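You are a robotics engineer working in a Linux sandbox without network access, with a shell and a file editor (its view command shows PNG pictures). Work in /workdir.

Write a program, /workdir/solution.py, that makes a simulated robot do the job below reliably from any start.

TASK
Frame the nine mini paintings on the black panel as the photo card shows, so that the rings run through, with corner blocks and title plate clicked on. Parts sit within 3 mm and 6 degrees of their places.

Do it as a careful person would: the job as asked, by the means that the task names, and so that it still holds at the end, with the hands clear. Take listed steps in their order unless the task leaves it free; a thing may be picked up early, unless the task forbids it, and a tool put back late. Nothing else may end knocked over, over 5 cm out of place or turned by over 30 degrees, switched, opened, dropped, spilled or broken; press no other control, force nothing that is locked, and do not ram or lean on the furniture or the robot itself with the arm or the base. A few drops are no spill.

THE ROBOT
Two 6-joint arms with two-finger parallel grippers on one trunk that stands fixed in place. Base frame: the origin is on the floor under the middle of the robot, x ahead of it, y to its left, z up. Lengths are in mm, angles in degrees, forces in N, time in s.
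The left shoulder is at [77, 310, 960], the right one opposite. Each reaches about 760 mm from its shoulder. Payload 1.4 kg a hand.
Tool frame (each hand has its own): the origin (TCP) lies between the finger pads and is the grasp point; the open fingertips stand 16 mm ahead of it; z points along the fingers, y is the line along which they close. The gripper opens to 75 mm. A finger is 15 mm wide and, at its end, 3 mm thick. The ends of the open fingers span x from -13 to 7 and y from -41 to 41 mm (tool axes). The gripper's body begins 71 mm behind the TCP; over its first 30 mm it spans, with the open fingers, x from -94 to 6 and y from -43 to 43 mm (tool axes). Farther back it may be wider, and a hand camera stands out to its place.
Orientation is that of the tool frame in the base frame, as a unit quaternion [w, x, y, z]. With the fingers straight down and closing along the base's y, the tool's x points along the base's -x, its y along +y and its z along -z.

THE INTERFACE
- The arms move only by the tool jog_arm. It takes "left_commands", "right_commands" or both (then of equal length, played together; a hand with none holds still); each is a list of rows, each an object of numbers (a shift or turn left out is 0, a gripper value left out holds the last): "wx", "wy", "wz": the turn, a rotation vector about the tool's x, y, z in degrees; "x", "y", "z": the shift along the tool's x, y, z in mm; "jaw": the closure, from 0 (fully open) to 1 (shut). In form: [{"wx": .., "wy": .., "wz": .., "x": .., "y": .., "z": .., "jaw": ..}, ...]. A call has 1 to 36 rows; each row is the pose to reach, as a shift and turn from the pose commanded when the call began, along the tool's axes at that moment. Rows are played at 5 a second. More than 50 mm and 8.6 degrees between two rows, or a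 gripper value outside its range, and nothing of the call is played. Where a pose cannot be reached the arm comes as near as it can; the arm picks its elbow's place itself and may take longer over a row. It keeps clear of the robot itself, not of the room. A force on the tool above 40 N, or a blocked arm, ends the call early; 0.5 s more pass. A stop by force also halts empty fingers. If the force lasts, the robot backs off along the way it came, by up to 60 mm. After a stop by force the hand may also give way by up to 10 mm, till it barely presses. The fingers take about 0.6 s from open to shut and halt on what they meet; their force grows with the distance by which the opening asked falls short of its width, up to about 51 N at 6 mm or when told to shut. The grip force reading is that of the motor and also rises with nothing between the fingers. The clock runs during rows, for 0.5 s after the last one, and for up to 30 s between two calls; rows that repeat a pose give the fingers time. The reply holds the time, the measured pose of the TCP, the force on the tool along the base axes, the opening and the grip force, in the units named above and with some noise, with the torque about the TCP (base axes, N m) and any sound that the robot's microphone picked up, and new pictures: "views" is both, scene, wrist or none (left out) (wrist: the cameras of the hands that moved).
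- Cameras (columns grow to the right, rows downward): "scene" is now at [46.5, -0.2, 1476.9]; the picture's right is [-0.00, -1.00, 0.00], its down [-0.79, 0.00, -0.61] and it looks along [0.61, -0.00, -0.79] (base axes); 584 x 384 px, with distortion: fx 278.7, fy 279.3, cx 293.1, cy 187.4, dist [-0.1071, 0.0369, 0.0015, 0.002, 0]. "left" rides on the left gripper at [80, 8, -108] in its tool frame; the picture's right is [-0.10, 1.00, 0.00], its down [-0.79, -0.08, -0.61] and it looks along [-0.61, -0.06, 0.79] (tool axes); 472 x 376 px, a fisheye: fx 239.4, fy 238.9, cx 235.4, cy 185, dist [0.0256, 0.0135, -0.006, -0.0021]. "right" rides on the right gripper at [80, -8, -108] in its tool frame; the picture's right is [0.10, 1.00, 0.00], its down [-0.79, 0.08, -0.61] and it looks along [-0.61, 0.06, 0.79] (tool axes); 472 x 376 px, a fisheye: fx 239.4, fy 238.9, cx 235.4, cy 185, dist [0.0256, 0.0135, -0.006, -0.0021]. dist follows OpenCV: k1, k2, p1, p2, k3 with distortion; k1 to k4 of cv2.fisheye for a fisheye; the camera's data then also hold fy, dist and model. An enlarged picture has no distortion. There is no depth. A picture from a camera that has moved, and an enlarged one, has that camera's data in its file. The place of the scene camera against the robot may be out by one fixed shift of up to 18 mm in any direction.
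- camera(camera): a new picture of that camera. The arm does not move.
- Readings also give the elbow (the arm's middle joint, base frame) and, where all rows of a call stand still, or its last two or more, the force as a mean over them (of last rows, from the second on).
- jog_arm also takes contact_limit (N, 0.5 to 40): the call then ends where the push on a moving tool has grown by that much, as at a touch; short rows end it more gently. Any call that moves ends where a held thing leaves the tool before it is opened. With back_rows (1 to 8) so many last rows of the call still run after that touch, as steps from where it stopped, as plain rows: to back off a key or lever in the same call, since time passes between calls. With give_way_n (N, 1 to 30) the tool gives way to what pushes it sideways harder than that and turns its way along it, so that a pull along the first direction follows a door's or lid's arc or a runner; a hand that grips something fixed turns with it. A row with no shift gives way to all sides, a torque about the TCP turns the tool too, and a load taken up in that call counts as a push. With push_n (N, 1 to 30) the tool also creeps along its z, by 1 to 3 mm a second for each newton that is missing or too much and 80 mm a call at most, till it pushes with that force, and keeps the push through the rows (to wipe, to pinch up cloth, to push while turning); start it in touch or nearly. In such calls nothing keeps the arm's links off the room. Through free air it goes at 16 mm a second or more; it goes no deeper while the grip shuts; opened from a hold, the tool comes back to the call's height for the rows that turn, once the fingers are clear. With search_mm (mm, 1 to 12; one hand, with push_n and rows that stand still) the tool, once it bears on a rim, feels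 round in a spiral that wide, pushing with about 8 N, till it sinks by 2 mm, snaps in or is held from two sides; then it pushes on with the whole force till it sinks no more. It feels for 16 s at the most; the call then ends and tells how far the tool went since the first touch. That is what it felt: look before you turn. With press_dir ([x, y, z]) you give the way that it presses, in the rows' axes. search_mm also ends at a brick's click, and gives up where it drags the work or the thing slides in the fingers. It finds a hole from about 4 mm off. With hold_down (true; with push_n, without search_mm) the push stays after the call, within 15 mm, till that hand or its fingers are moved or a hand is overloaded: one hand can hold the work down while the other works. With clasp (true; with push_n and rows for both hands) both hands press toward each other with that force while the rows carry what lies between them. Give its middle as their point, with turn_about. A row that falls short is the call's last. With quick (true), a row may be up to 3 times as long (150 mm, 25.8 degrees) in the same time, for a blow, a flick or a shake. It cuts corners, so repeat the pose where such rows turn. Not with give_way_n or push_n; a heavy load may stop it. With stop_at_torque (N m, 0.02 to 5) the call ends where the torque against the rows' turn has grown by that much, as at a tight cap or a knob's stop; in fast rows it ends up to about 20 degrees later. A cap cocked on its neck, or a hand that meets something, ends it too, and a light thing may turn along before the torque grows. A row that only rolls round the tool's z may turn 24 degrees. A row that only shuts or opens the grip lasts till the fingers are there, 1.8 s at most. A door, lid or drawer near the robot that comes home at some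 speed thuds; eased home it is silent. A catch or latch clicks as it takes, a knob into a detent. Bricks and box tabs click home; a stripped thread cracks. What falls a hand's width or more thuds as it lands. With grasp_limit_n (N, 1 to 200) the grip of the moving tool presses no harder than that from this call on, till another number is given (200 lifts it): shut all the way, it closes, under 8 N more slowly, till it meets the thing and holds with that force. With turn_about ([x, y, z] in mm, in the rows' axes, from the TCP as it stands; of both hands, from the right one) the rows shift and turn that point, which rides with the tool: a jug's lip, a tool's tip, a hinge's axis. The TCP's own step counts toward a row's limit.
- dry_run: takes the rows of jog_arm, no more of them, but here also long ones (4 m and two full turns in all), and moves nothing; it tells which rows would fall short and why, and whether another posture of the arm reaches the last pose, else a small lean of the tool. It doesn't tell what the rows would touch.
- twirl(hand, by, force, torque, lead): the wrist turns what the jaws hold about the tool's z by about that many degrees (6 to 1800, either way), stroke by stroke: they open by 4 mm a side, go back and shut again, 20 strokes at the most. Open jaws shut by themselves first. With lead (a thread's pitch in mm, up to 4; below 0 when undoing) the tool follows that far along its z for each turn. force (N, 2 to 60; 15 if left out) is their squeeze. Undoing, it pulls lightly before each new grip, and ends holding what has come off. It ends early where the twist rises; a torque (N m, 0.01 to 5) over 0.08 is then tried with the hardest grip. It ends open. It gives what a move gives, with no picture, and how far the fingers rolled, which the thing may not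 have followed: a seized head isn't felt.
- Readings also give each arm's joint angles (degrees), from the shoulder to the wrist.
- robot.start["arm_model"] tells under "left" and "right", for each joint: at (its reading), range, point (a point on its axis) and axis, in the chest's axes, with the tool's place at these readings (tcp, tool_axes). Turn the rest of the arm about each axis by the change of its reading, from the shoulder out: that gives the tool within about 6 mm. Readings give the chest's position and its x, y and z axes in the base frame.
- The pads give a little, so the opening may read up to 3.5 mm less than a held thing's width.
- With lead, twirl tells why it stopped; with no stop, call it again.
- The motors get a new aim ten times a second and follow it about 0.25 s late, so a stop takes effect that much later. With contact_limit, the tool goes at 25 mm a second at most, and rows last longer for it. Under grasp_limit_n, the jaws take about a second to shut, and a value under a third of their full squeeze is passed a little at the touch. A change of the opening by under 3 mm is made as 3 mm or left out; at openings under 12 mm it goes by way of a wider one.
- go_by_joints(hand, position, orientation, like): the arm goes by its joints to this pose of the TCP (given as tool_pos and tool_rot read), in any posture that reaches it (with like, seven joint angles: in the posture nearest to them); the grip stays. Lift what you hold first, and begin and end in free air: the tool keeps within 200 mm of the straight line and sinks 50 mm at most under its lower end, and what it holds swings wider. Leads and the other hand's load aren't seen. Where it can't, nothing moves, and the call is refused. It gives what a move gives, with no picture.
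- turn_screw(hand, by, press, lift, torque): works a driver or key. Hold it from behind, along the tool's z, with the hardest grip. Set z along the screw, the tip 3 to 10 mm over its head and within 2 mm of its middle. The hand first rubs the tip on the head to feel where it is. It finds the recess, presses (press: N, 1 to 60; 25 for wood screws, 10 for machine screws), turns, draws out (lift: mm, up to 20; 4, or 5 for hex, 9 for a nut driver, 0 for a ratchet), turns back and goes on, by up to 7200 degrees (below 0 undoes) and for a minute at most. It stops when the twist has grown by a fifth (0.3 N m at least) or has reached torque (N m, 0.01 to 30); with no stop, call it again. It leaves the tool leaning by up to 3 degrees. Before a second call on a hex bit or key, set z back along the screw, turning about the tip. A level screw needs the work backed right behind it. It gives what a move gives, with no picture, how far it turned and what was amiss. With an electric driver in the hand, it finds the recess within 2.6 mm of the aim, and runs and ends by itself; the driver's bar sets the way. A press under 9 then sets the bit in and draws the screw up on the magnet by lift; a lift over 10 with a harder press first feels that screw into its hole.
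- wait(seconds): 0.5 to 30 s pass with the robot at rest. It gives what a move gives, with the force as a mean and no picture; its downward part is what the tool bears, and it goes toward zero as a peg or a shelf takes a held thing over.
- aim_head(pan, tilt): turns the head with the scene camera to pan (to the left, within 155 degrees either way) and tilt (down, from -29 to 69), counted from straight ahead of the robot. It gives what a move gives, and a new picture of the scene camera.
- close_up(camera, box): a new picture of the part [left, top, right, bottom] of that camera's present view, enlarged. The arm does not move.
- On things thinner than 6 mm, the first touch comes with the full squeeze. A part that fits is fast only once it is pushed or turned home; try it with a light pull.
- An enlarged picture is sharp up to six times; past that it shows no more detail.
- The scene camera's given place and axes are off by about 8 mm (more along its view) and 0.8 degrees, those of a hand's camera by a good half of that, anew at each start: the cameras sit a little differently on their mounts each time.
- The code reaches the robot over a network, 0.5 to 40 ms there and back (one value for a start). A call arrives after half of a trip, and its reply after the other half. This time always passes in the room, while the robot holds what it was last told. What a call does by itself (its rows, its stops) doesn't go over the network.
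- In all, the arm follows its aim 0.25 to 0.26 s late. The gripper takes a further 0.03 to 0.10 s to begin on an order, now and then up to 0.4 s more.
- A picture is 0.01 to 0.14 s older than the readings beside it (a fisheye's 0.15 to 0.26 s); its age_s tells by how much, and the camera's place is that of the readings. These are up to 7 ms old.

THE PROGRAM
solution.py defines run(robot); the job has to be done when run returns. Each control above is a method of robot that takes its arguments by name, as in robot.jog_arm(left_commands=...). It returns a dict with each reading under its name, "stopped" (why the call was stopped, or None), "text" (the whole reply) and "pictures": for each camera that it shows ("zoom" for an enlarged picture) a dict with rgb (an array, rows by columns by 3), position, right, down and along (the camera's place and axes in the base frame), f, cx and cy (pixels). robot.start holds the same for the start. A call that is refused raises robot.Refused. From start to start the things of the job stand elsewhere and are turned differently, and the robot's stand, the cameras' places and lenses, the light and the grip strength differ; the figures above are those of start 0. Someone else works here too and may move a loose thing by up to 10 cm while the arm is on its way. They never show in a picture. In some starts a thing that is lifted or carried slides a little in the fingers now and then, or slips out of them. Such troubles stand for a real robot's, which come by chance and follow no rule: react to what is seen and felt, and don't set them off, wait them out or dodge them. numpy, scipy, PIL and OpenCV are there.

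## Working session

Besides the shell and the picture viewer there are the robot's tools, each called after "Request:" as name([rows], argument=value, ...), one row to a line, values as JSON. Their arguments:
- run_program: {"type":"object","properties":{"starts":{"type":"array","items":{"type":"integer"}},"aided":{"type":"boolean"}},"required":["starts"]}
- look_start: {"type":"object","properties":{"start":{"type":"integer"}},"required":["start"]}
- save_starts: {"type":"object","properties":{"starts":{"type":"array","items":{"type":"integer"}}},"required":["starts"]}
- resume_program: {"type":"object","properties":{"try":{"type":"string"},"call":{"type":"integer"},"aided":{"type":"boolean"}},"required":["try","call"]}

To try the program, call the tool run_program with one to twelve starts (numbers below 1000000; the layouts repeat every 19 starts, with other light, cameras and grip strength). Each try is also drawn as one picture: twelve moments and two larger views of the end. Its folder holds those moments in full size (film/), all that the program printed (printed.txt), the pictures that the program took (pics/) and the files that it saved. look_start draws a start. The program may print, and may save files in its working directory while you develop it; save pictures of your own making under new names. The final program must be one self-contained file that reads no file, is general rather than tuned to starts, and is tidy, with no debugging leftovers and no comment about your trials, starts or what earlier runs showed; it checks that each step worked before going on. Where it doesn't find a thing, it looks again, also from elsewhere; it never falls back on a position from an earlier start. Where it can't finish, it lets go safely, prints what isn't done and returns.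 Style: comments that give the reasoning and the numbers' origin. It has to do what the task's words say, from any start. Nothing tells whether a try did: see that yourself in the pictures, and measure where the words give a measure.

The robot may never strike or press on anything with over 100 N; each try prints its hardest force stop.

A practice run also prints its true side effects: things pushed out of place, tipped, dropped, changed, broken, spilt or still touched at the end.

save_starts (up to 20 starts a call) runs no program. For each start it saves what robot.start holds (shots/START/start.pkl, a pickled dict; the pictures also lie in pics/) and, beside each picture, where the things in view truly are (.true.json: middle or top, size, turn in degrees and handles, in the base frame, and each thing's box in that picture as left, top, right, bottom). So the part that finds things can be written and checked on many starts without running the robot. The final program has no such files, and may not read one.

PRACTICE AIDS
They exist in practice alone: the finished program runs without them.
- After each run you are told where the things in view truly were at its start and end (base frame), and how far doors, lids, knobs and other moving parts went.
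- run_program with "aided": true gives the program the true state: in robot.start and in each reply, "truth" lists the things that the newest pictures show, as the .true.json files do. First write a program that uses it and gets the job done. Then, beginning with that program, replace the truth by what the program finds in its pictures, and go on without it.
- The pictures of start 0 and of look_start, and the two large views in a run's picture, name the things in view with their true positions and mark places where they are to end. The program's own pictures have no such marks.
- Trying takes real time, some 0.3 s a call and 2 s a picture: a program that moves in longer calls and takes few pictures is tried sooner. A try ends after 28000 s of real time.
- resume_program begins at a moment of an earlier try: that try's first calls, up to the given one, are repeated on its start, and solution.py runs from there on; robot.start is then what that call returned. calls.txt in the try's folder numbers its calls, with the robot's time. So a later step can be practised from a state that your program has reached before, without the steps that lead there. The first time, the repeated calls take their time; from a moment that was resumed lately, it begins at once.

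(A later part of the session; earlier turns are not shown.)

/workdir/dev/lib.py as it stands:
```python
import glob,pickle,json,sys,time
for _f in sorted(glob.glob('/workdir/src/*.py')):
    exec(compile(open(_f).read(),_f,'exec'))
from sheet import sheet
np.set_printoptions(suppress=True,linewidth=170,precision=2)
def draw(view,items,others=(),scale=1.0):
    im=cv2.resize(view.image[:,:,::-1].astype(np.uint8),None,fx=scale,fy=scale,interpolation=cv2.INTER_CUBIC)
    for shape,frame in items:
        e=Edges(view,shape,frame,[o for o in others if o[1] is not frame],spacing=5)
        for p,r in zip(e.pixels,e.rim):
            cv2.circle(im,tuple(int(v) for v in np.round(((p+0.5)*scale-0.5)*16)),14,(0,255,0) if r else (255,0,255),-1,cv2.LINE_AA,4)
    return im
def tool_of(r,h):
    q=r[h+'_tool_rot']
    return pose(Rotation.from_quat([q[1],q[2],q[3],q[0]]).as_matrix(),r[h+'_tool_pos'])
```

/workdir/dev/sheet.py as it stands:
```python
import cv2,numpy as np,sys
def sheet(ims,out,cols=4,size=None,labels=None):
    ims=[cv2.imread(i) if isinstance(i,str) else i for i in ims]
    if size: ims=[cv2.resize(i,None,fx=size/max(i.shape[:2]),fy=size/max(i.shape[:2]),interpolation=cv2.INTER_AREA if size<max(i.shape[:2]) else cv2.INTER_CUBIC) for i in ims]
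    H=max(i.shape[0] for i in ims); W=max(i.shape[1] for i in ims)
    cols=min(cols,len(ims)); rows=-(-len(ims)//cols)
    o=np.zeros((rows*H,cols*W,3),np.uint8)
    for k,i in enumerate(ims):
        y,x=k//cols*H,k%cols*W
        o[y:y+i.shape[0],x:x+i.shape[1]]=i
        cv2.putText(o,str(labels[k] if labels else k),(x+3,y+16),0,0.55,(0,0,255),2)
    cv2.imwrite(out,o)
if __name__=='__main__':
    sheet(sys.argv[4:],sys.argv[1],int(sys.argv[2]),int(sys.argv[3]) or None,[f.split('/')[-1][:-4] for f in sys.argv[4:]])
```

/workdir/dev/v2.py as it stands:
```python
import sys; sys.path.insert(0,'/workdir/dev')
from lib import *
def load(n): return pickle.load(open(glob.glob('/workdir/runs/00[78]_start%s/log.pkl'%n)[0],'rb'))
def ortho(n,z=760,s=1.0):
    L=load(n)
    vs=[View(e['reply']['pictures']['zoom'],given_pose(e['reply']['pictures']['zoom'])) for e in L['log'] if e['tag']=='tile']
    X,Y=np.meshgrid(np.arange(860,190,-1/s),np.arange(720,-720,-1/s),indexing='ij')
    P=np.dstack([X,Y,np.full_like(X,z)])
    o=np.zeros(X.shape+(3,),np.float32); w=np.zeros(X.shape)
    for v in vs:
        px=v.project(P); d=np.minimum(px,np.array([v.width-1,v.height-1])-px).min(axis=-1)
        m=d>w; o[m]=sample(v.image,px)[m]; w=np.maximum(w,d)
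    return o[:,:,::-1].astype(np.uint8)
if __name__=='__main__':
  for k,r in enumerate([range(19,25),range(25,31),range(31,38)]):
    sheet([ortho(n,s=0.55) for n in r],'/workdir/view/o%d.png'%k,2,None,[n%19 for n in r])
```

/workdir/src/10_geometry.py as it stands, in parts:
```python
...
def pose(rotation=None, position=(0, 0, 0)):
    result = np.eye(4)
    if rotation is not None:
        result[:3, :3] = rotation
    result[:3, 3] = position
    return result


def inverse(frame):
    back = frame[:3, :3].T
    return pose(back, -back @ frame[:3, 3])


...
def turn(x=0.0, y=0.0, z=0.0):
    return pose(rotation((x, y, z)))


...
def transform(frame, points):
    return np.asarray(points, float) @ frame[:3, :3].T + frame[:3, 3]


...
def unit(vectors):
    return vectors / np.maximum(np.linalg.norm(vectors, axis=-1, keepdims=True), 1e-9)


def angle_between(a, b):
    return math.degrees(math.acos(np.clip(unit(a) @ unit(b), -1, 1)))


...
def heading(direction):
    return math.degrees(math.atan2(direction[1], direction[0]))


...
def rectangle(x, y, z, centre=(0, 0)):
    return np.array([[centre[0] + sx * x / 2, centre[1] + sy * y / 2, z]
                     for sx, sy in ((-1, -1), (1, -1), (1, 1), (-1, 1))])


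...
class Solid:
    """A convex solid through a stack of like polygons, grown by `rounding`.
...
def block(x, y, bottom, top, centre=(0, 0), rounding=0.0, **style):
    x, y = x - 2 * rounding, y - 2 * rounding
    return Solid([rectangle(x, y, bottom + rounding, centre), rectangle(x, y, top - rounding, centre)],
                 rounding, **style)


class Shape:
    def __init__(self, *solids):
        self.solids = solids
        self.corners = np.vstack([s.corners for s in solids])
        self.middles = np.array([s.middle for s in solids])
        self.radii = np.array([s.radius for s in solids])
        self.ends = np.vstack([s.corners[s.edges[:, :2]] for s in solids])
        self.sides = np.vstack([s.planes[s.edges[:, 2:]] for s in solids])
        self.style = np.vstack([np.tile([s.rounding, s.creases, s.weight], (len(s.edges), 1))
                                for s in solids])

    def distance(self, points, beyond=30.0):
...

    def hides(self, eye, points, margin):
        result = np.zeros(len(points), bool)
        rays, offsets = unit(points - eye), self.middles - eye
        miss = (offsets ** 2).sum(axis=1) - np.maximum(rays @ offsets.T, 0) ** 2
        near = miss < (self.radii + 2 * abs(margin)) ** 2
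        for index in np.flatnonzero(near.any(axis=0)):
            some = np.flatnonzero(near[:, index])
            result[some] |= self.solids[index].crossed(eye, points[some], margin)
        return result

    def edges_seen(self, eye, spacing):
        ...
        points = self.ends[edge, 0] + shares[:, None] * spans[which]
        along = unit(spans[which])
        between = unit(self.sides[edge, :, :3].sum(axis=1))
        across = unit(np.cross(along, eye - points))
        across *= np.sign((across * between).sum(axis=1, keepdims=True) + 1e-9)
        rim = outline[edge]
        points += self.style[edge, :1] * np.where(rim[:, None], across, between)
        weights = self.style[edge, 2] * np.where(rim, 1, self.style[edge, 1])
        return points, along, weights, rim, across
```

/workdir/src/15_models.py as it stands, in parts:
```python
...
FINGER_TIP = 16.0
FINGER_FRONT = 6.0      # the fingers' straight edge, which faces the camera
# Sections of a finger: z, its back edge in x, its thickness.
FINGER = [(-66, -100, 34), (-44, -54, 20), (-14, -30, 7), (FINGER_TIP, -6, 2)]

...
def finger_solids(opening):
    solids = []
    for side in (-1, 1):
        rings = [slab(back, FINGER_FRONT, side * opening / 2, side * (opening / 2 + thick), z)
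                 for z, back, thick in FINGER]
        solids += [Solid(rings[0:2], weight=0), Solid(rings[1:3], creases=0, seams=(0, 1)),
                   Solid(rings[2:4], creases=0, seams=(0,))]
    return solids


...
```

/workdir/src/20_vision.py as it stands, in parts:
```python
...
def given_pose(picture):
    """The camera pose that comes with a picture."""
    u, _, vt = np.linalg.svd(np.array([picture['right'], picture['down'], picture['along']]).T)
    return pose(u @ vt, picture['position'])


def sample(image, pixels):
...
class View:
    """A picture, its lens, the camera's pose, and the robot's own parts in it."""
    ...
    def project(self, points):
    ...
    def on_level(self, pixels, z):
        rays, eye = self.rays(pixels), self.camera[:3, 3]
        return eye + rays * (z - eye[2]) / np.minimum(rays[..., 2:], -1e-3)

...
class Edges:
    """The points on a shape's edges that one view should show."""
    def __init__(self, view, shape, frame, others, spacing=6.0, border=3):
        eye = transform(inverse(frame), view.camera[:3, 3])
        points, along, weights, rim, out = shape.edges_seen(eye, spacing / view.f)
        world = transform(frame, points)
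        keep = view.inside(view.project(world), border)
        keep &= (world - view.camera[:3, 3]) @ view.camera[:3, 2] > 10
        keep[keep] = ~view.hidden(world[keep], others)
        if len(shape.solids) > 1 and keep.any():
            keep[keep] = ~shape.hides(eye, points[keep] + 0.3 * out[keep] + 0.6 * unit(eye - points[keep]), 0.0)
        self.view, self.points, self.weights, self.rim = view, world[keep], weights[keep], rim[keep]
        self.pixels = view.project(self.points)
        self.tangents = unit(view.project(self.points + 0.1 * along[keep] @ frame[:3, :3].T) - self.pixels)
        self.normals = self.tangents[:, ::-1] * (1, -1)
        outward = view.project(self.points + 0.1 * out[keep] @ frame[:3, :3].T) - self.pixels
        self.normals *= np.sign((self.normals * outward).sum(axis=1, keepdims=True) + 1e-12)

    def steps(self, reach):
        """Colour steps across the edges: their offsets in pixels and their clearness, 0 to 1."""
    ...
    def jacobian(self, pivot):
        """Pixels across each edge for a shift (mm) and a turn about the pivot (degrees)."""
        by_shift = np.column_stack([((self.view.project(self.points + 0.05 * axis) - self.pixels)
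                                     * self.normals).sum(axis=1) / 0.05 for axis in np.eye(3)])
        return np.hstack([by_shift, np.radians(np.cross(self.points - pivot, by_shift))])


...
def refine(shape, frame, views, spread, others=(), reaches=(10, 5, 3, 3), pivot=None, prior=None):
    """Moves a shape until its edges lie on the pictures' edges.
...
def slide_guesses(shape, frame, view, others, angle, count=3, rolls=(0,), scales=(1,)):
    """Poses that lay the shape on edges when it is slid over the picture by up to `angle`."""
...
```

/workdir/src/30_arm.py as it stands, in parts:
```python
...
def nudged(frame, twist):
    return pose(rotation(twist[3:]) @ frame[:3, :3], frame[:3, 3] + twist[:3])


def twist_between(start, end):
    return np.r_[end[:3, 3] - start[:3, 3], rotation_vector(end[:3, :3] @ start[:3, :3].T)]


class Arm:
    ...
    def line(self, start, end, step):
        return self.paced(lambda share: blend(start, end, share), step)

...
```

View /workdir/view/a.png

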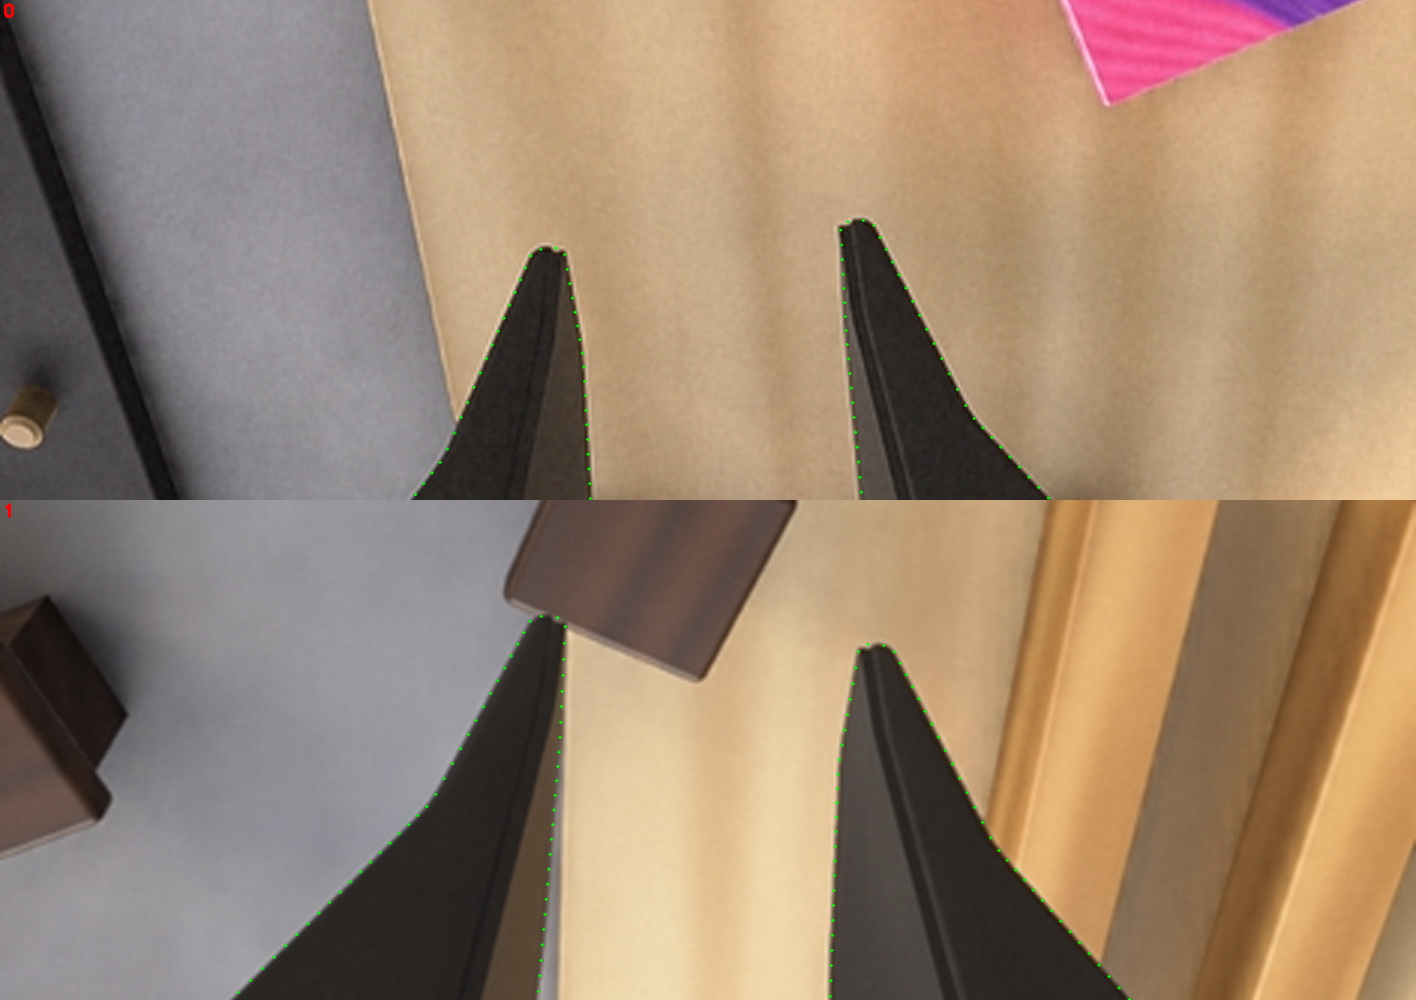

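```bash
cd /workdir && python - <<'E'
import re
s=open('src/15_models.py').read()
s=s.replace("FINGER_FRONT = 6.0 ","FINGER_FRONT = 5.5 ")
s=s.replace("FINGER = [(-66, -100, 34), (-44, -54, 20), (-14, -30, 7), (FINGER_TIP, -6, 2)]","FINGER = [(-66, -100, 34), (-44, -54, 21), (-28, -37, 14.1), (-12.2, -28, 7.5), (FINGER_TIP, -7.5, 2.9)]")
s=s.replace("""        solids += [Solid(rings[0:2], weight=0), Solid(rings[1:3], creases=0, seams=(0, 1)),
                   Solid(rings[2:4], creases=0, seams=(0,))]""","""        solids += [Solid(rings[0:2], weight=0), Solid(rings[1:3], weight=0),
                   Solid(rings[2:4], creases=0, seams=(0, 1)), Solid(rings[3:5], creases=0, seams=(0,))]""")
open('src/15_models.py','w').write(s)
E
cat > dev/dims.py <<'E'
from lib import *
def fit_dims(make,P,keys,cases,iters=5,reach=(6,4,3,3,3),prior=(20,20,20,10,10,10)):
    """cases: dict(view,pose,others,[spread]) ; Gauss-Newton on shape parameters and poses"""
    for c in cases: c['p0']=c['pose'].copy()
    for it in range(iters):
        sh=make(P); N=len(keys)+6*len(cases); H=np.zeros((N,N)); g=np.zeros(N); rs=[]
        alt=[make({**P,k:P[k]+.02}) for k in keys]
        for i,c in enumerate(cases):
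            v=c['view']; F=c['pose']; e=Edges(v,sh,F,c.get('others',()),spacing=3)
            if len(e.points)<5: continue
            R=reach[min(it,len(reach)-1)]
            off,cl=e.steps(R); b=(cl*np.exp(-.5*(off/R*1.5)**2)).argmax(1); r=np.arange(len(b)); w=cl[r,b]*e.weights; o=off[r,b]
            loc=transform(inverse(F),e.points); A,B=sh.ends[:,0],sh.ends[:,1]; d=B-A
            t=np.clip(((loc[:,None]-A)*d).sum(-1)/(d*d).sum(-1),0,1); D=np.abs(np.linalg.norm(A+t[...,None]*d-loc[:,None],axis=-1)-sh.style[:,0]); k=D.argmin(1); t=t[r,k]
            base=A[k]+t[:,None]*d[k]; rad=unit(loc-base); J=[]
            for a in alt:
                X=a.ends[k,0]+t[:,None]*(a.ends[k,1]-a.ends[k,0])+rad*a.style[k,:1]
                X0=base+rad*sh.style[k,:1]
                J.append(((v.project(transform(F,X))-v.project(transform(F,X0)))*e.normals).sum(1)/.02)
            J=np.hstack([np.array(J).T,e.jacobian(F[:3,3])]); W=w/(1+(o/(R/3))**2)/4; idx=np.r_[np.arange(len(keys)),len(keys)+6*i+np.arange(6)]
            H[np.ix_(idx,idx)]+=J.T@(J*W[:,None]); g[idx]+=J.T@(W*o); rs.append(o[w>.3])
            pr=1/np.array(c.get('spread',prior),float)**2; H[idx[-6:],idx[-6:]]+=pr; g[idx[-6:]]-=pr*twist_between(c['p0'],F)
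        C=np.linalg.inv(H+1e-2*np.eye(N)); d=C@g
        for k,x in zip(keys,d): P[k]+=x
        for i,c in enumerate(cases): c['pose']=nudged(c['pose'],d[len(keys)+6*i:][:6])
    print(round(np.median(abs(np.concatenate(rs))),2),{k:(round(float(P[k]),2),round(float(np.sqrt(C[i,i])),2)) for i,k in enumerate(keys)})
    return P
E
cat > dev/m7.py <<'E'
from dims import *
L=pickle.load(open('/workdir/runs/005_start0/log.pkl','rb'))['log']
V={i:View(L[i]['reply']['pictures']['zoom'],given_pose(L[i]['reply']['pictures']['zoom'])) for i in (0,1,2,6,8)}
def corner(P): return Shape(block(P['s'],P['s'],0,P['c']+.3,seams=(1,),rounding=P['rs']), block(34,34,P['c'],35,rounding=P['r'],creases=.2))
def best(sh,v,px,z,Rs,ang=2):
    c=v.on_level(px,z); fs=[]
    for R in Rs:
        F=pose(R[:3,:3],c-R[:3,:3]@sh.corners.mean(0))
        for g in slide_guesses(sh,F,v,[],ang,count=1,scales=(.95,1,1.05)): fs.append(refine(sh,g,[v],[10]*3+[10]*3))
    f=max(fs,key=lambda f:f.support); print(f.support,f.pose[:3,3]); return f.pose
P=dict(s=26,c=27,r=2,rs=0.1); sh=corner(P)
ly=[turn(z=a)@turn(x=95) for a in range(0,360,20)]; up=[turn(z=a) for a in range(0,90,15)]
cases=[dict(view=V[0],pose=best(sh,V[0],[315,228],757,ly)),dict(view=V[1],pose=best(sh,V[1],[118,290],766,up)),dict(view=V[1],pose=best(sh,V[1],[312,232],757,up)),dict(view=V[8],pose=best(sh,V[8],[215,270],757,ly,4))]
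fit_dims(corner,P,['s','c','r'],cases)
ims=[draw(c['view'],[(corner(P),c['pose'])]) for c in cases]
def plate(P): return Shape(block(P['a'],P['b'],0,P['h'],rounding=P['r']))
P=dict(a=76,b=22,h=9,r=.3); sh=plate(P); up=[turn(z=a) for a in range(0,180,10)]
cases=[dict(view=V[2],pose=best(sh,V[2],[310,235],753,up),spread=[10,10,.1,1,1,10]),dict(view=V[6],pose=best(sh,V[6],[210,250],753,up,4),spread=[10,10,10,3,3,10])]
cases[0]['pose'][:3,3]=V[2].on_level(V[2].project(cases[0]['pose'][:3,3]),749)
fit_dims(plate,P,['a','b','h'],cases)
ims+=[draw(c['view'],[(plate(P),c['pose'])]) for c in cases]
sheet(ims,'/workdir/view/a.png',3,500)
E
cd dev && python m7.py
```

```text
0.8552922372953226 [ 346.02 -365.47  759.25]
0.8741417046365948 [ 621.78 -464.08  742.74]
0.932320632868271 [ 658.3  -553.37  733.22]
0.8594099056723716 [ 354.99 -362.79  753.01]
0.06 {'s': (26.02, 0.13), 'c': (26.34, 0.43), 'r': (2.31, 0.53)}
0.803965931802365 [ 372.98 -277.34  695.89]
0.6285800987077578 [ 360.7  -257.03  728.8 ]
0.3 {'a': (72.48, 0.51), 'b': (20.39, 0.2), 'h': (8.7, 0.92)}
```

View /workdir/view/a.png

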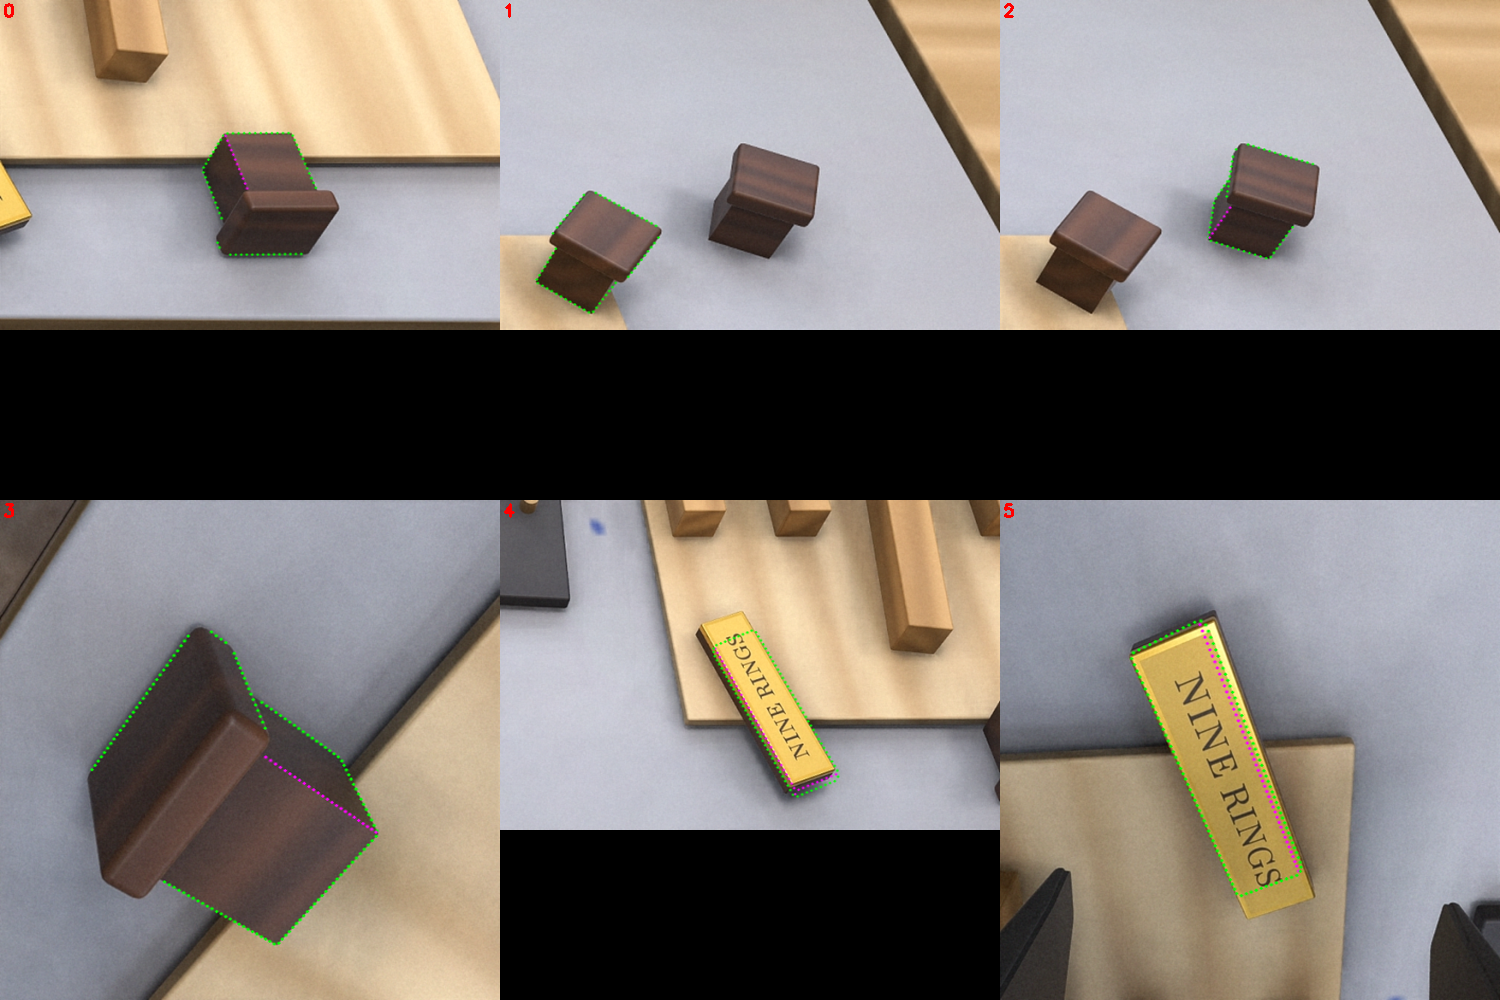

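```bash
cd /workdir && python - <<'E'
s=open('src/10_geometry.py').read()
s=s.replace("""        self.style = np.vstack([np.tile([s.rounding, s.creases, s.weight], (len(s.edges), 1))
                                for s in solids])
""","""        self.owners = np.repeat(np.arange(len(solids)), [len(s.edges) for s in solids])
        self.style = np.array([[s.rounding, s.creases, s.weight] for s in solids])[self.owners]
""")
s=s.replace("""    def hides(self, eye, points, margin):
        result = np.zeros(len(points), bool)
""","""    def hides(self, eye, points, margin, owners=None):
        \"\"\"Which points the shape hides from the eye. No solid hides the points that it owns.\"\"\"
        result = np.zeros(len(points), bool)
""")
s=s.replace("""        for index in np.flatnonzero(near.any(axis=0)):""","""        if owners is not None:
            near[np.arange(len(points)), owners] = False
        for index in np.flatnonzero(near.any(axis=0)):""")
s=s.replace("""        return points, along, weights, rim, across
""","""        free = np.ones(len(points), bool)
        if len(self.solids) > 1:
            free = ~self.hides(eye, points + 0.3 * across + 0.6 * unit(eye - points), 0.0, self.owners[edge])
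        return points[free], along[free], weights[free], rim[free], across[free]
""")
open('src/10_geometry.py','w').write(s)
s=open('src/20_vision.py').read()
s=s.replace("""        if len(shape.solids) > 1 and keep.any():
            keep[keep] = ~shape.hides(eye, points[keep] + 0.3 * out[keep] + 0.6 * unit(eye - points[keep]), 0.0)
""","")
open('src/20_vision.py','w').write(s)
s=open('dev/m7.py').read()
s=s.replace("P=dict(a=76,b=22,h=9,r=.3)","P=dict(a=82,b=22,h=10,r=.3)")
s=s.replace("sheet(ims,'/workdir/view/a.png',3,500)","sheet([ims[3],ims[4],cv2.resize(draw(V[6],[(plate(P),cases[1]['pose'])],scale=3)[280:1200,330:950],None,fx=1,fy=1)],'/workdir/view/a.png',3,500)")
open('dev/m7.py','w').write(s)
E
cd dev && python m7.py
```

```text
0.5306004308846665 [ 330.17 -345.86  802.25]
0.8767371173238687 [ 621.82 -464.15  742.67]
0.8624918503915323 [ 658.42 -553.33  733.57]
0.4497560721305408 [ 318.59 -361.13  759.87]
0.14 {'s': (25.96, 0.14), 'c': (26.97, 0.31), 'r': (1.63, 0.46)}
0.7838425328345661 [ 380.53 -276.37  692.83]
0.9527502668271914 [ 361.41 -254.53  740.12]
0.21 {'a': (79.21, 0.43), 'b': (20.51, 0.15), 'h': (7.43, 0.7)}
```

View /workdir/view/a.png

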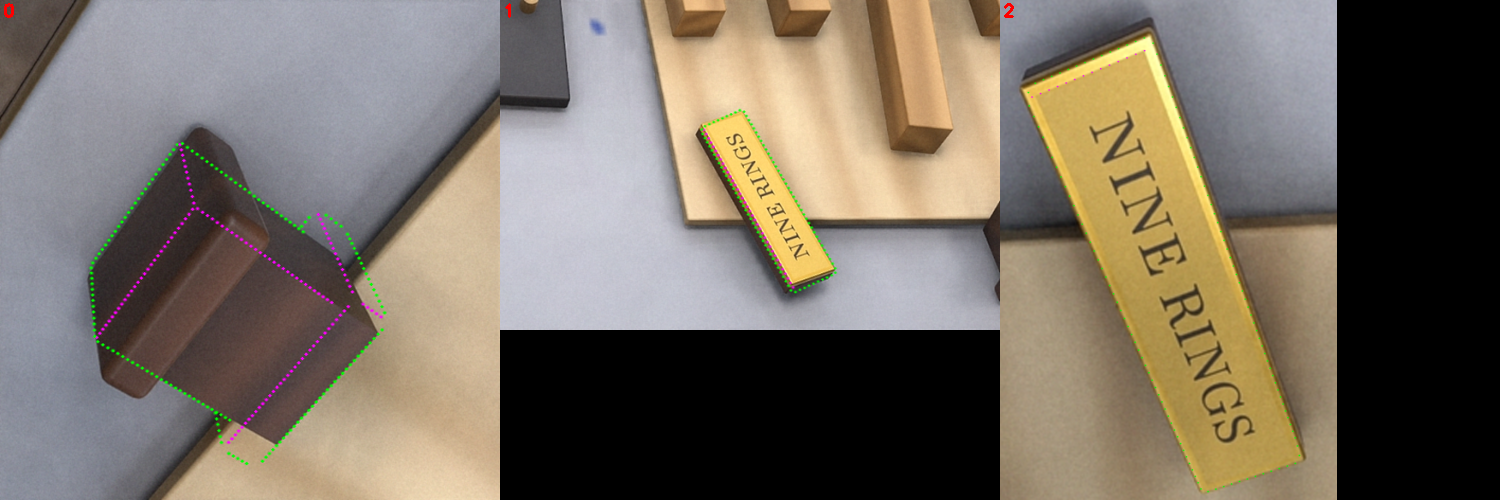

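```bash
cd /workdir && cat > dev/sv.py <<'E'
from lib import *
from v2 import load
def stitched(tiles):
    f=790.0; lo,hi=np.array([-1.04,-0.33]),np.array([1.04,0.55])
    size=np.round((hi-lo)*f).astype(int); c=-lo*f
    image=np.zeros((size[1],size[0],3),np.float32); depth=np.zeros(size[::-1],np.float32)
    u,v=np.meshgrid(np.arange(size[0]),np.arange(size[1]))
    flat=(np.dstack([u,v])-c)/f
    for t in tiles:
        px=(flat*t['f']+(t['cx'],t['cy'])).astype(np.float32)
        inner=np.minimum(px,np.array(t['rgb'].shape[1::-1])-1-px).min(axis=-1)
        m=inner>depth
        image[m]=cv2.remap(t['rgb'],px,None,cv2.INTER_CUBIC,borderMode=cv2.BORDER_REPLICATE)[m]; depth=np.maximum(depth,inner)
    return dict(tiles[0],rgb=image,f=f,fy=f,cx=c[0],cy=c[1])
def scene(n):
    L=load(n); t=[e['reply']['pictures']['zoom'] for e in L['log'] if e['tag']=='tile']
    p=stitched(t); return View(p,given_pose(p))
def truth(n):
    return json.load(open('/workdir/shots/%d/pics/000_scene.true.json'%(n%19)))
E
cd dev && python - <<'E'
from sv import *
print(json.dumps(truth(0))[:700])
ims=[]
for n in (33,37,21,29):
    v=scene(n); print(v.lens,v.image.shape)
    X,Y=np.meshgrid(np.arange(860,190,-2.),np.arange(720,-720,-2.),indexing='ij'); P=np.dstack([X,Y,0*X+755])
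    o=sample(cv2.GaussianBlur(v.image,(0,0),.8),v.project(P)); l=np.log(o+10)
    reg=l[(X>300)&(X<800)&(abs(Y)<500)]
    c=np.stack([reg[:,0]-reg[:,1],reg[:,1]-reg[:,2]],1); ref=np.median(reg[(c.sum(1)<np.percentile(c.sum(1),50))&(reg.mean(1)>np.percentile(reg.mean(1),30))],0); print(np.exp(ref)-10)
    l-=ref; a=l[...,0]-l[...,1]; b=l[...,1]-l[...,2]
    g=lambda x,lo,hi:cv2.applyColorMap(np.clip((x-lo)/(hi-lo)*255,0,255).astype(np.uint8),cv2.COLORMAP_TURBO)
    ims+=[g(a,-.1,.5),g(b,-.2,1.0)]
sheet(ims,'/workdir/view/a.png',2)
E
```

```text
{"time_s": 0.0, "things": [{"name": "backing panel", "centre": [564.0, -52.0, 754.0], "size": [256.0, 288.0, 28.0], "yaw": -93.0, "tilt": 0, "foot_top_z": [740.0, 768.0], "box": [265, 167, 354, 246]}, {"name": "mini painting", "centre": [498.0, 155.0, 757.0], "size": [50.0, 50.0, 16.0], "yaw": 92.0, "tilt": 0, "foot_top_z": [749.0, 765.0], "box": [233, 209, 252, 226]}, {"name": "mini painting", "centre": [605.0, 151.0, 757.0], "size": [50.0, 50.0, 16.0], "yaw": 171.0, "tilt": 0, "foot_top_z": [749.0, 765.0], "box": [237, 181, 257, 198]}, {"name": "mini painting", "centre": [364.0, 80.0, 748.0], "size": [50.0, 50.0, 16.0], "yaw": 19.0, "tilt": 0, "foot_top_z": [740.0, 756.0], "box": [253, 249
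None (695, 1643, 3)
[203.44 206.28 219.66]
None (695, 1643, 3)
[127.88 120.59 120.59]
None (695, 1643, 3)
[156.33 155.04 160.31]
None (695, 1643, 3)
[161.13 167.25 178.37]
```

View /workdir/view/a.png

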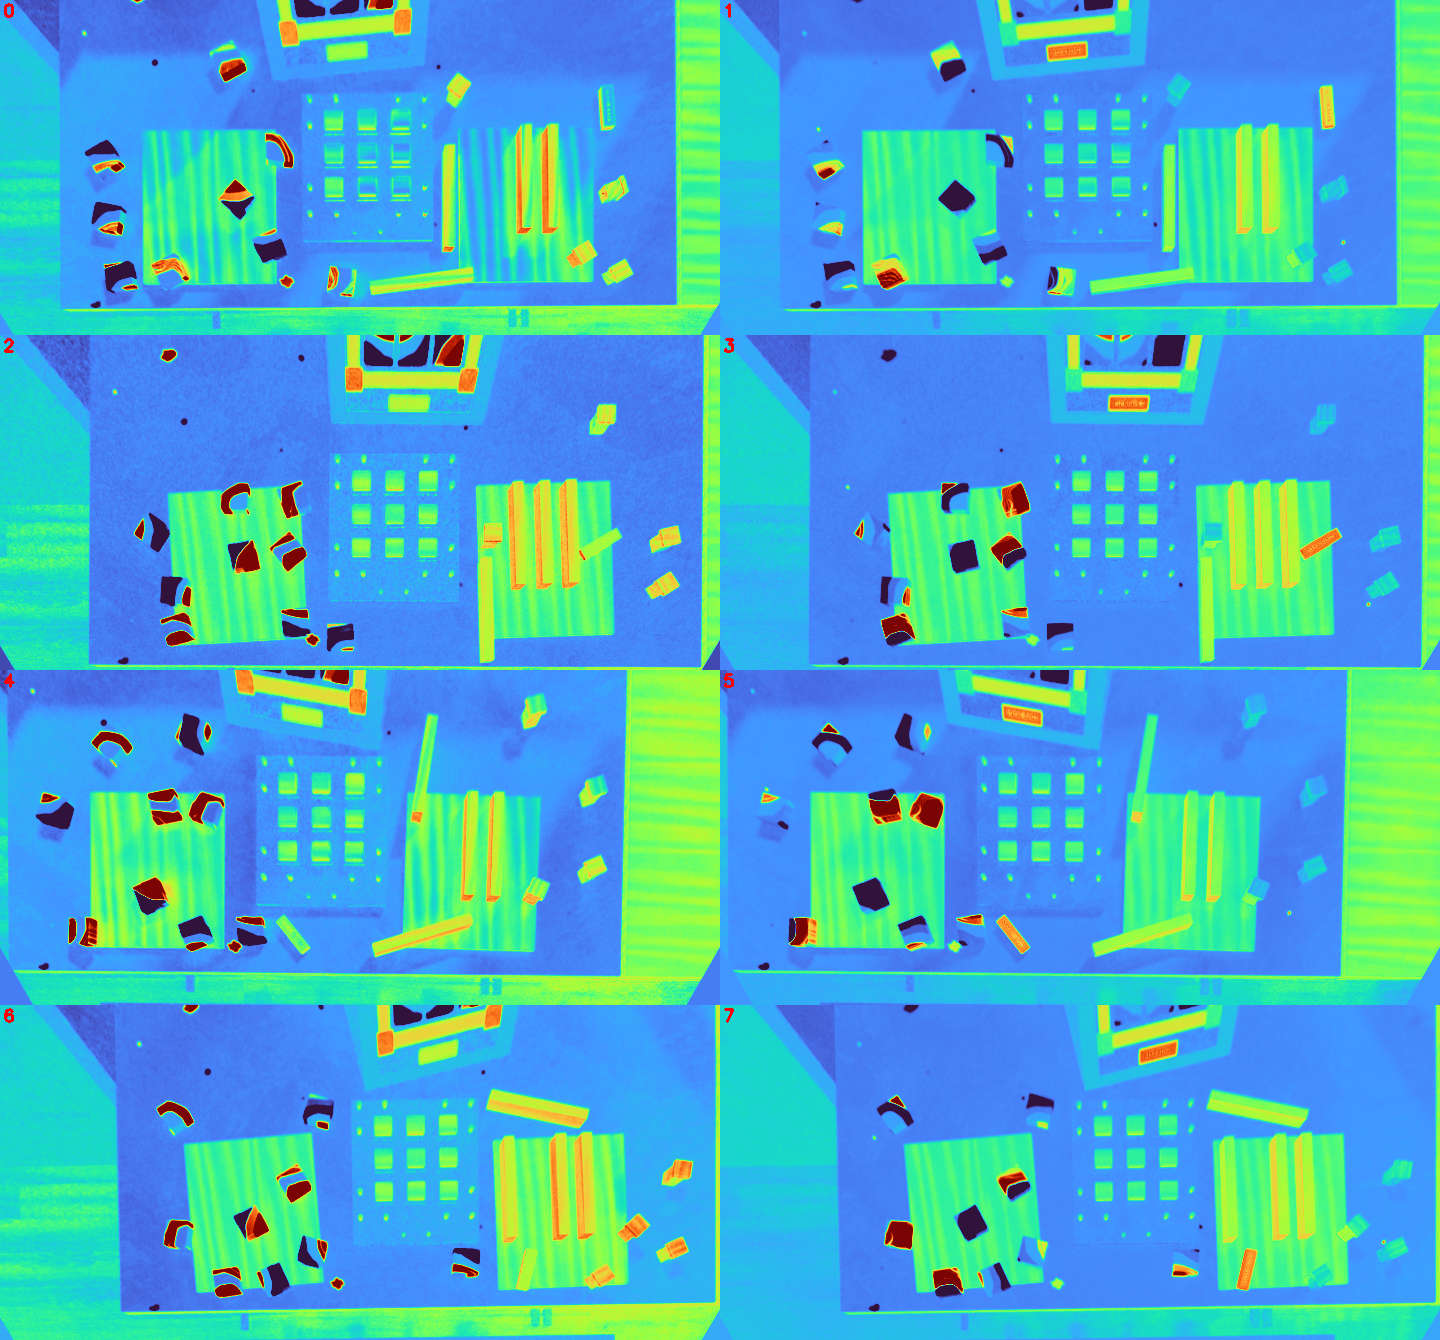

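```bash
cd /workdir/dev && cat > m8.py <<'E'
from sv import *
def quads(image):
    grey=np.log(cv2.GaussianBlur(image,(0,0),0.7).mean(axis=2)+10); out=[]
    for level in np.linspace(*np.percentile(grey,(3,80)),8):
        for c in cv2.findContours((grey<level).astype(np.uint8),cv2.RETR_LIST,cv2.CHAIN_APPROX_SIMPLE)[0]:
            if cv2.contourArea(c)<5000: continue
            q=cv2.approxPolyDP(cv2.convexHull(c),5,True)[:,0].astype(np.float32)
            if len(q)==4 and cv2.contourArea(c)>.9*cv2.contourArea(q):
                m=q.mean(0); q=q[np.argsort(np.arctan2(*(q-m).T[::-1]))]; out.append(q)
    return out
ims=[];acc=0;res=[]
for n in range(19,38):
    L=load(n); p=[e['reply']['pictures']['zoom'] for e in L['log'] if e['tag']=='card'][0]
    im=p['rgb'].astype(np.float32); best=None
    for q in quads(im):
        H=cv2.getPerspectiveTransform(q,np.float32([[40,40],[296,40],[296,328],[40,328]])*2)
        w=cv2.warpPerspective(im,H,(672,760),flags=cv2.INTER_CUBIC); l=np.log(np.maximum(w,0)+10); s=(l.max(2)-l.min(2))[180:500,180:500].mean()-l[90:650,90:100].mean()+l[90:650,55:70].mean()
        if best is None or s>best[0]: best=(s,w,q)
    print(n,len(quads(im)),best and round(best[0],2),end=' | ')
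    acc=acc+best[1]/19; ims.append(np.clip(best[1],0,255)[:,:,::-1].astype(np.uint8)); res.append((p,best[2]))
pickle.dump(res,open('/tmp/cards.pkl','wb'))
sheet(ims,'/workdir/view/b.png',7,200)
a=np.clip(acc*1.2,0,255)[:,:,::-1].astype(np.uint8).copy()
for k in range(-150,151,10):
    cv2.line(a,(336+2*k,0),(336+2*k,10 if k%50 else 20),(0,0,255)); cv2.line(a,(0,336-2*k),(10 if k%50 else 20,336-2*k),(0,0,255))
for c in CELLS: cv2.rectangle(a,(336+c[0]*128-50,336-c[1]*128-50),(336+c[0]*128+50,336-c[1]*128+50),(0,255,0),1)
b=cv2.imread('/workdir/view/b.png'); sheet([a,cv2.resize(b,None,fx=.6,fy=.6,interpolation=cv2.INTER_AREA)],'/workdir/view/a.png',2)
E
python m8.py
```

```text
19 13 1.56 | 20 14 1.55 | 21 12 1.61 | 22 6 1.33 | 23 11 1.42 | 24 14 1.46 | 25 12 1.5 | 26 15 1.51 | 27 12 1.63 | 28 12 1.58 | 29 12 1.48 | 30 10 1.44 | 31 14 1.58 | 32 11 1.61 | 33 11 1.41 | 34 15 1.61 | 35 13 1.44 | 36 13 1.46 | 37 13 1.58 | 
```

View /workdir/view/a.png

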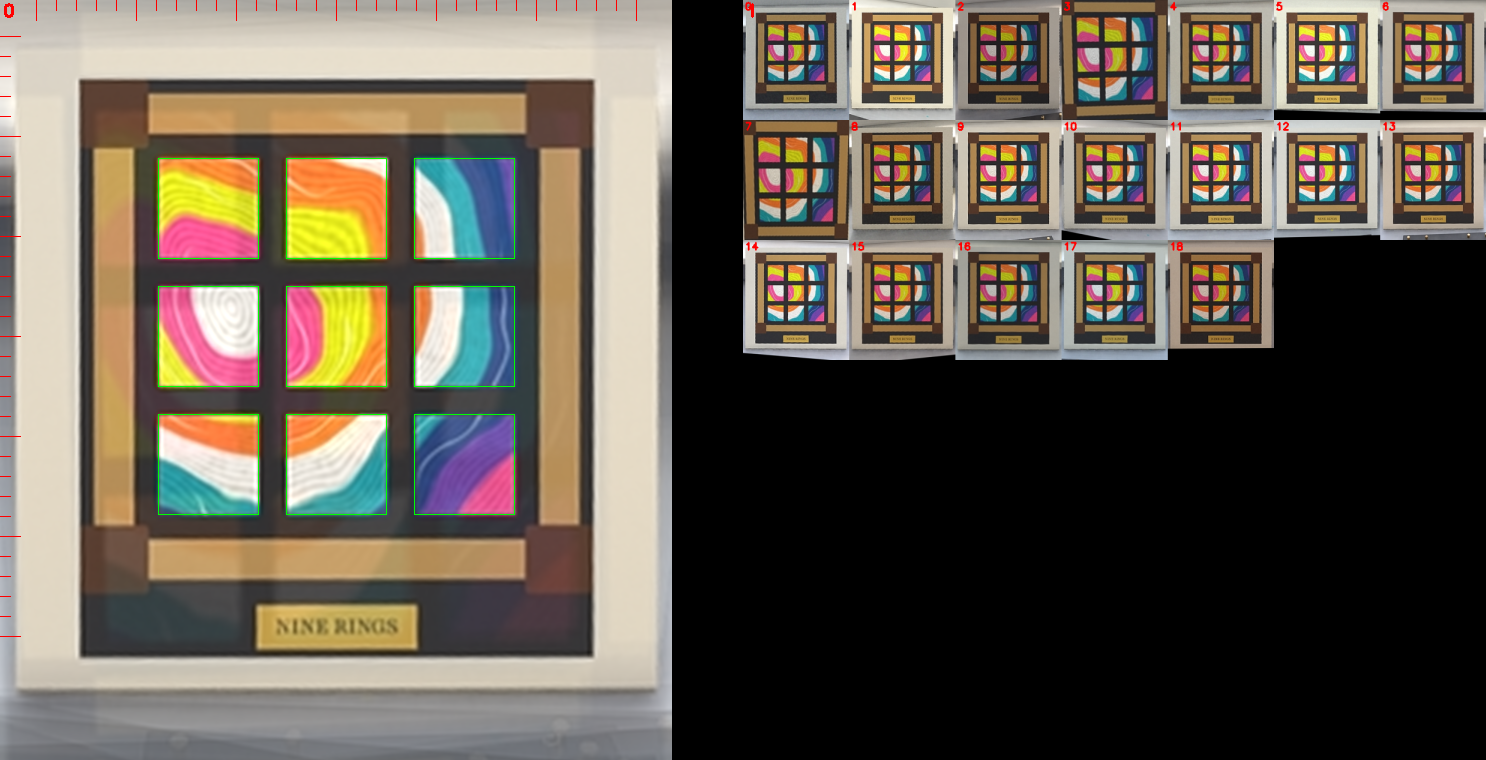

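```bash
cd /workdir/dev && ls ../src . && python - <<'E'
from sv import *
res=pickle.load(open('/tmp/cards.pkl','rb'))
obj=np.array([[-128,128,0],[128,128,0],[128,-160,0],[-128,-160,0]],float)
for i,(p,q) in enumerate(res):
    if i in(3,7): continue
    K=np.array([[p['f'],0,p['cx']],[0,p['f'],p['cy']],[0,0,1]])
    ok,r,t=cv2.solvePnP(obj,q.astype(float),K,None,flags=cv2.SOLVEPNP_IPPE)
    C=given_pose(p); F=C@pose(cv2.Rodrigues(r)[0],t[:,0]); b=transform(F,[0,-176,0]); s=(C[2,3]-740)/(C[2,3]-b[2])
    print(i,'scale %.3f'%s,'lean %.1f'%angle_between(F[:3,1],Z_AXIS),'yaw %.0f'%heading(F[:3,0]),C[:3,3]+(b-C[:3,3])*s)
E
```

```text
.:
__pycache__
base.py
dims.py
exp.py
lib.py
m1.py
m2.pkl
m2.py
m3.py
m4.py
m5.py
m6.py
m7.py
m8.py
sheet.py
sv.py
v1.py
v2.py

../src:
10_geometry.py
15_models.py
20_vision.py
30_arm.py
0 scale 0.951 lean 31.6 yaw -93 [793.05 -78.51 740.  ]
1 scale 0.948 lean 29.9 yaw -70 [791.15  21.71 740.  ]
2 scale 0.978 lean 29.0 yaw -100 [744.34 117.67 740.  ]
4 scale 0.958 lean 30.1 yaw -95 [793.09 -79.51 740.  ]
5 scale 0.959 lean 29.7 yaw -87 [707.29  11.76 740.  ]
6 scale 0.932 lean 30.1 yaw -89 [ 710.69 -143.9   740.  ]
8 scale 0.946 lean 29.1 yaw -99 [774.43 130.78 740.  ]
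9 scale 0.938 lean 29.9 yaw -95 [ 761.12 -167.83  740.  ]
10 scale 0.947 lean 29.3 yaw -76 [ 741.91 -156.43  740.  ]
11 scale 0.941 lean 29.5 yaw -96 [787.58  19.13 740.  ]
12 scale 0.949 lean 30.1 yaw -92 [689.26  77.47 740.  ]
13 scale 0.975 lean 28.2 yaw -92 [763.14  38.91 740.  ]
14 scale 0.977 lean 32.5 yaw -84 [731.39  23.88 740.  ]
15 scale 0.955 lean 29.2 yaw -97 [743.8  132.78 740.  ]
16 scale 0.965 lean 26.7 yaw -87 [799.37  15.92 740.  ]
17 scale 0.963 lean 29.8 yaw -86 [785.93 103.69 740.  ]
18 scale 0.967 lean 30.5 yaw -91 [699.7  -95.02 740.  ]
```

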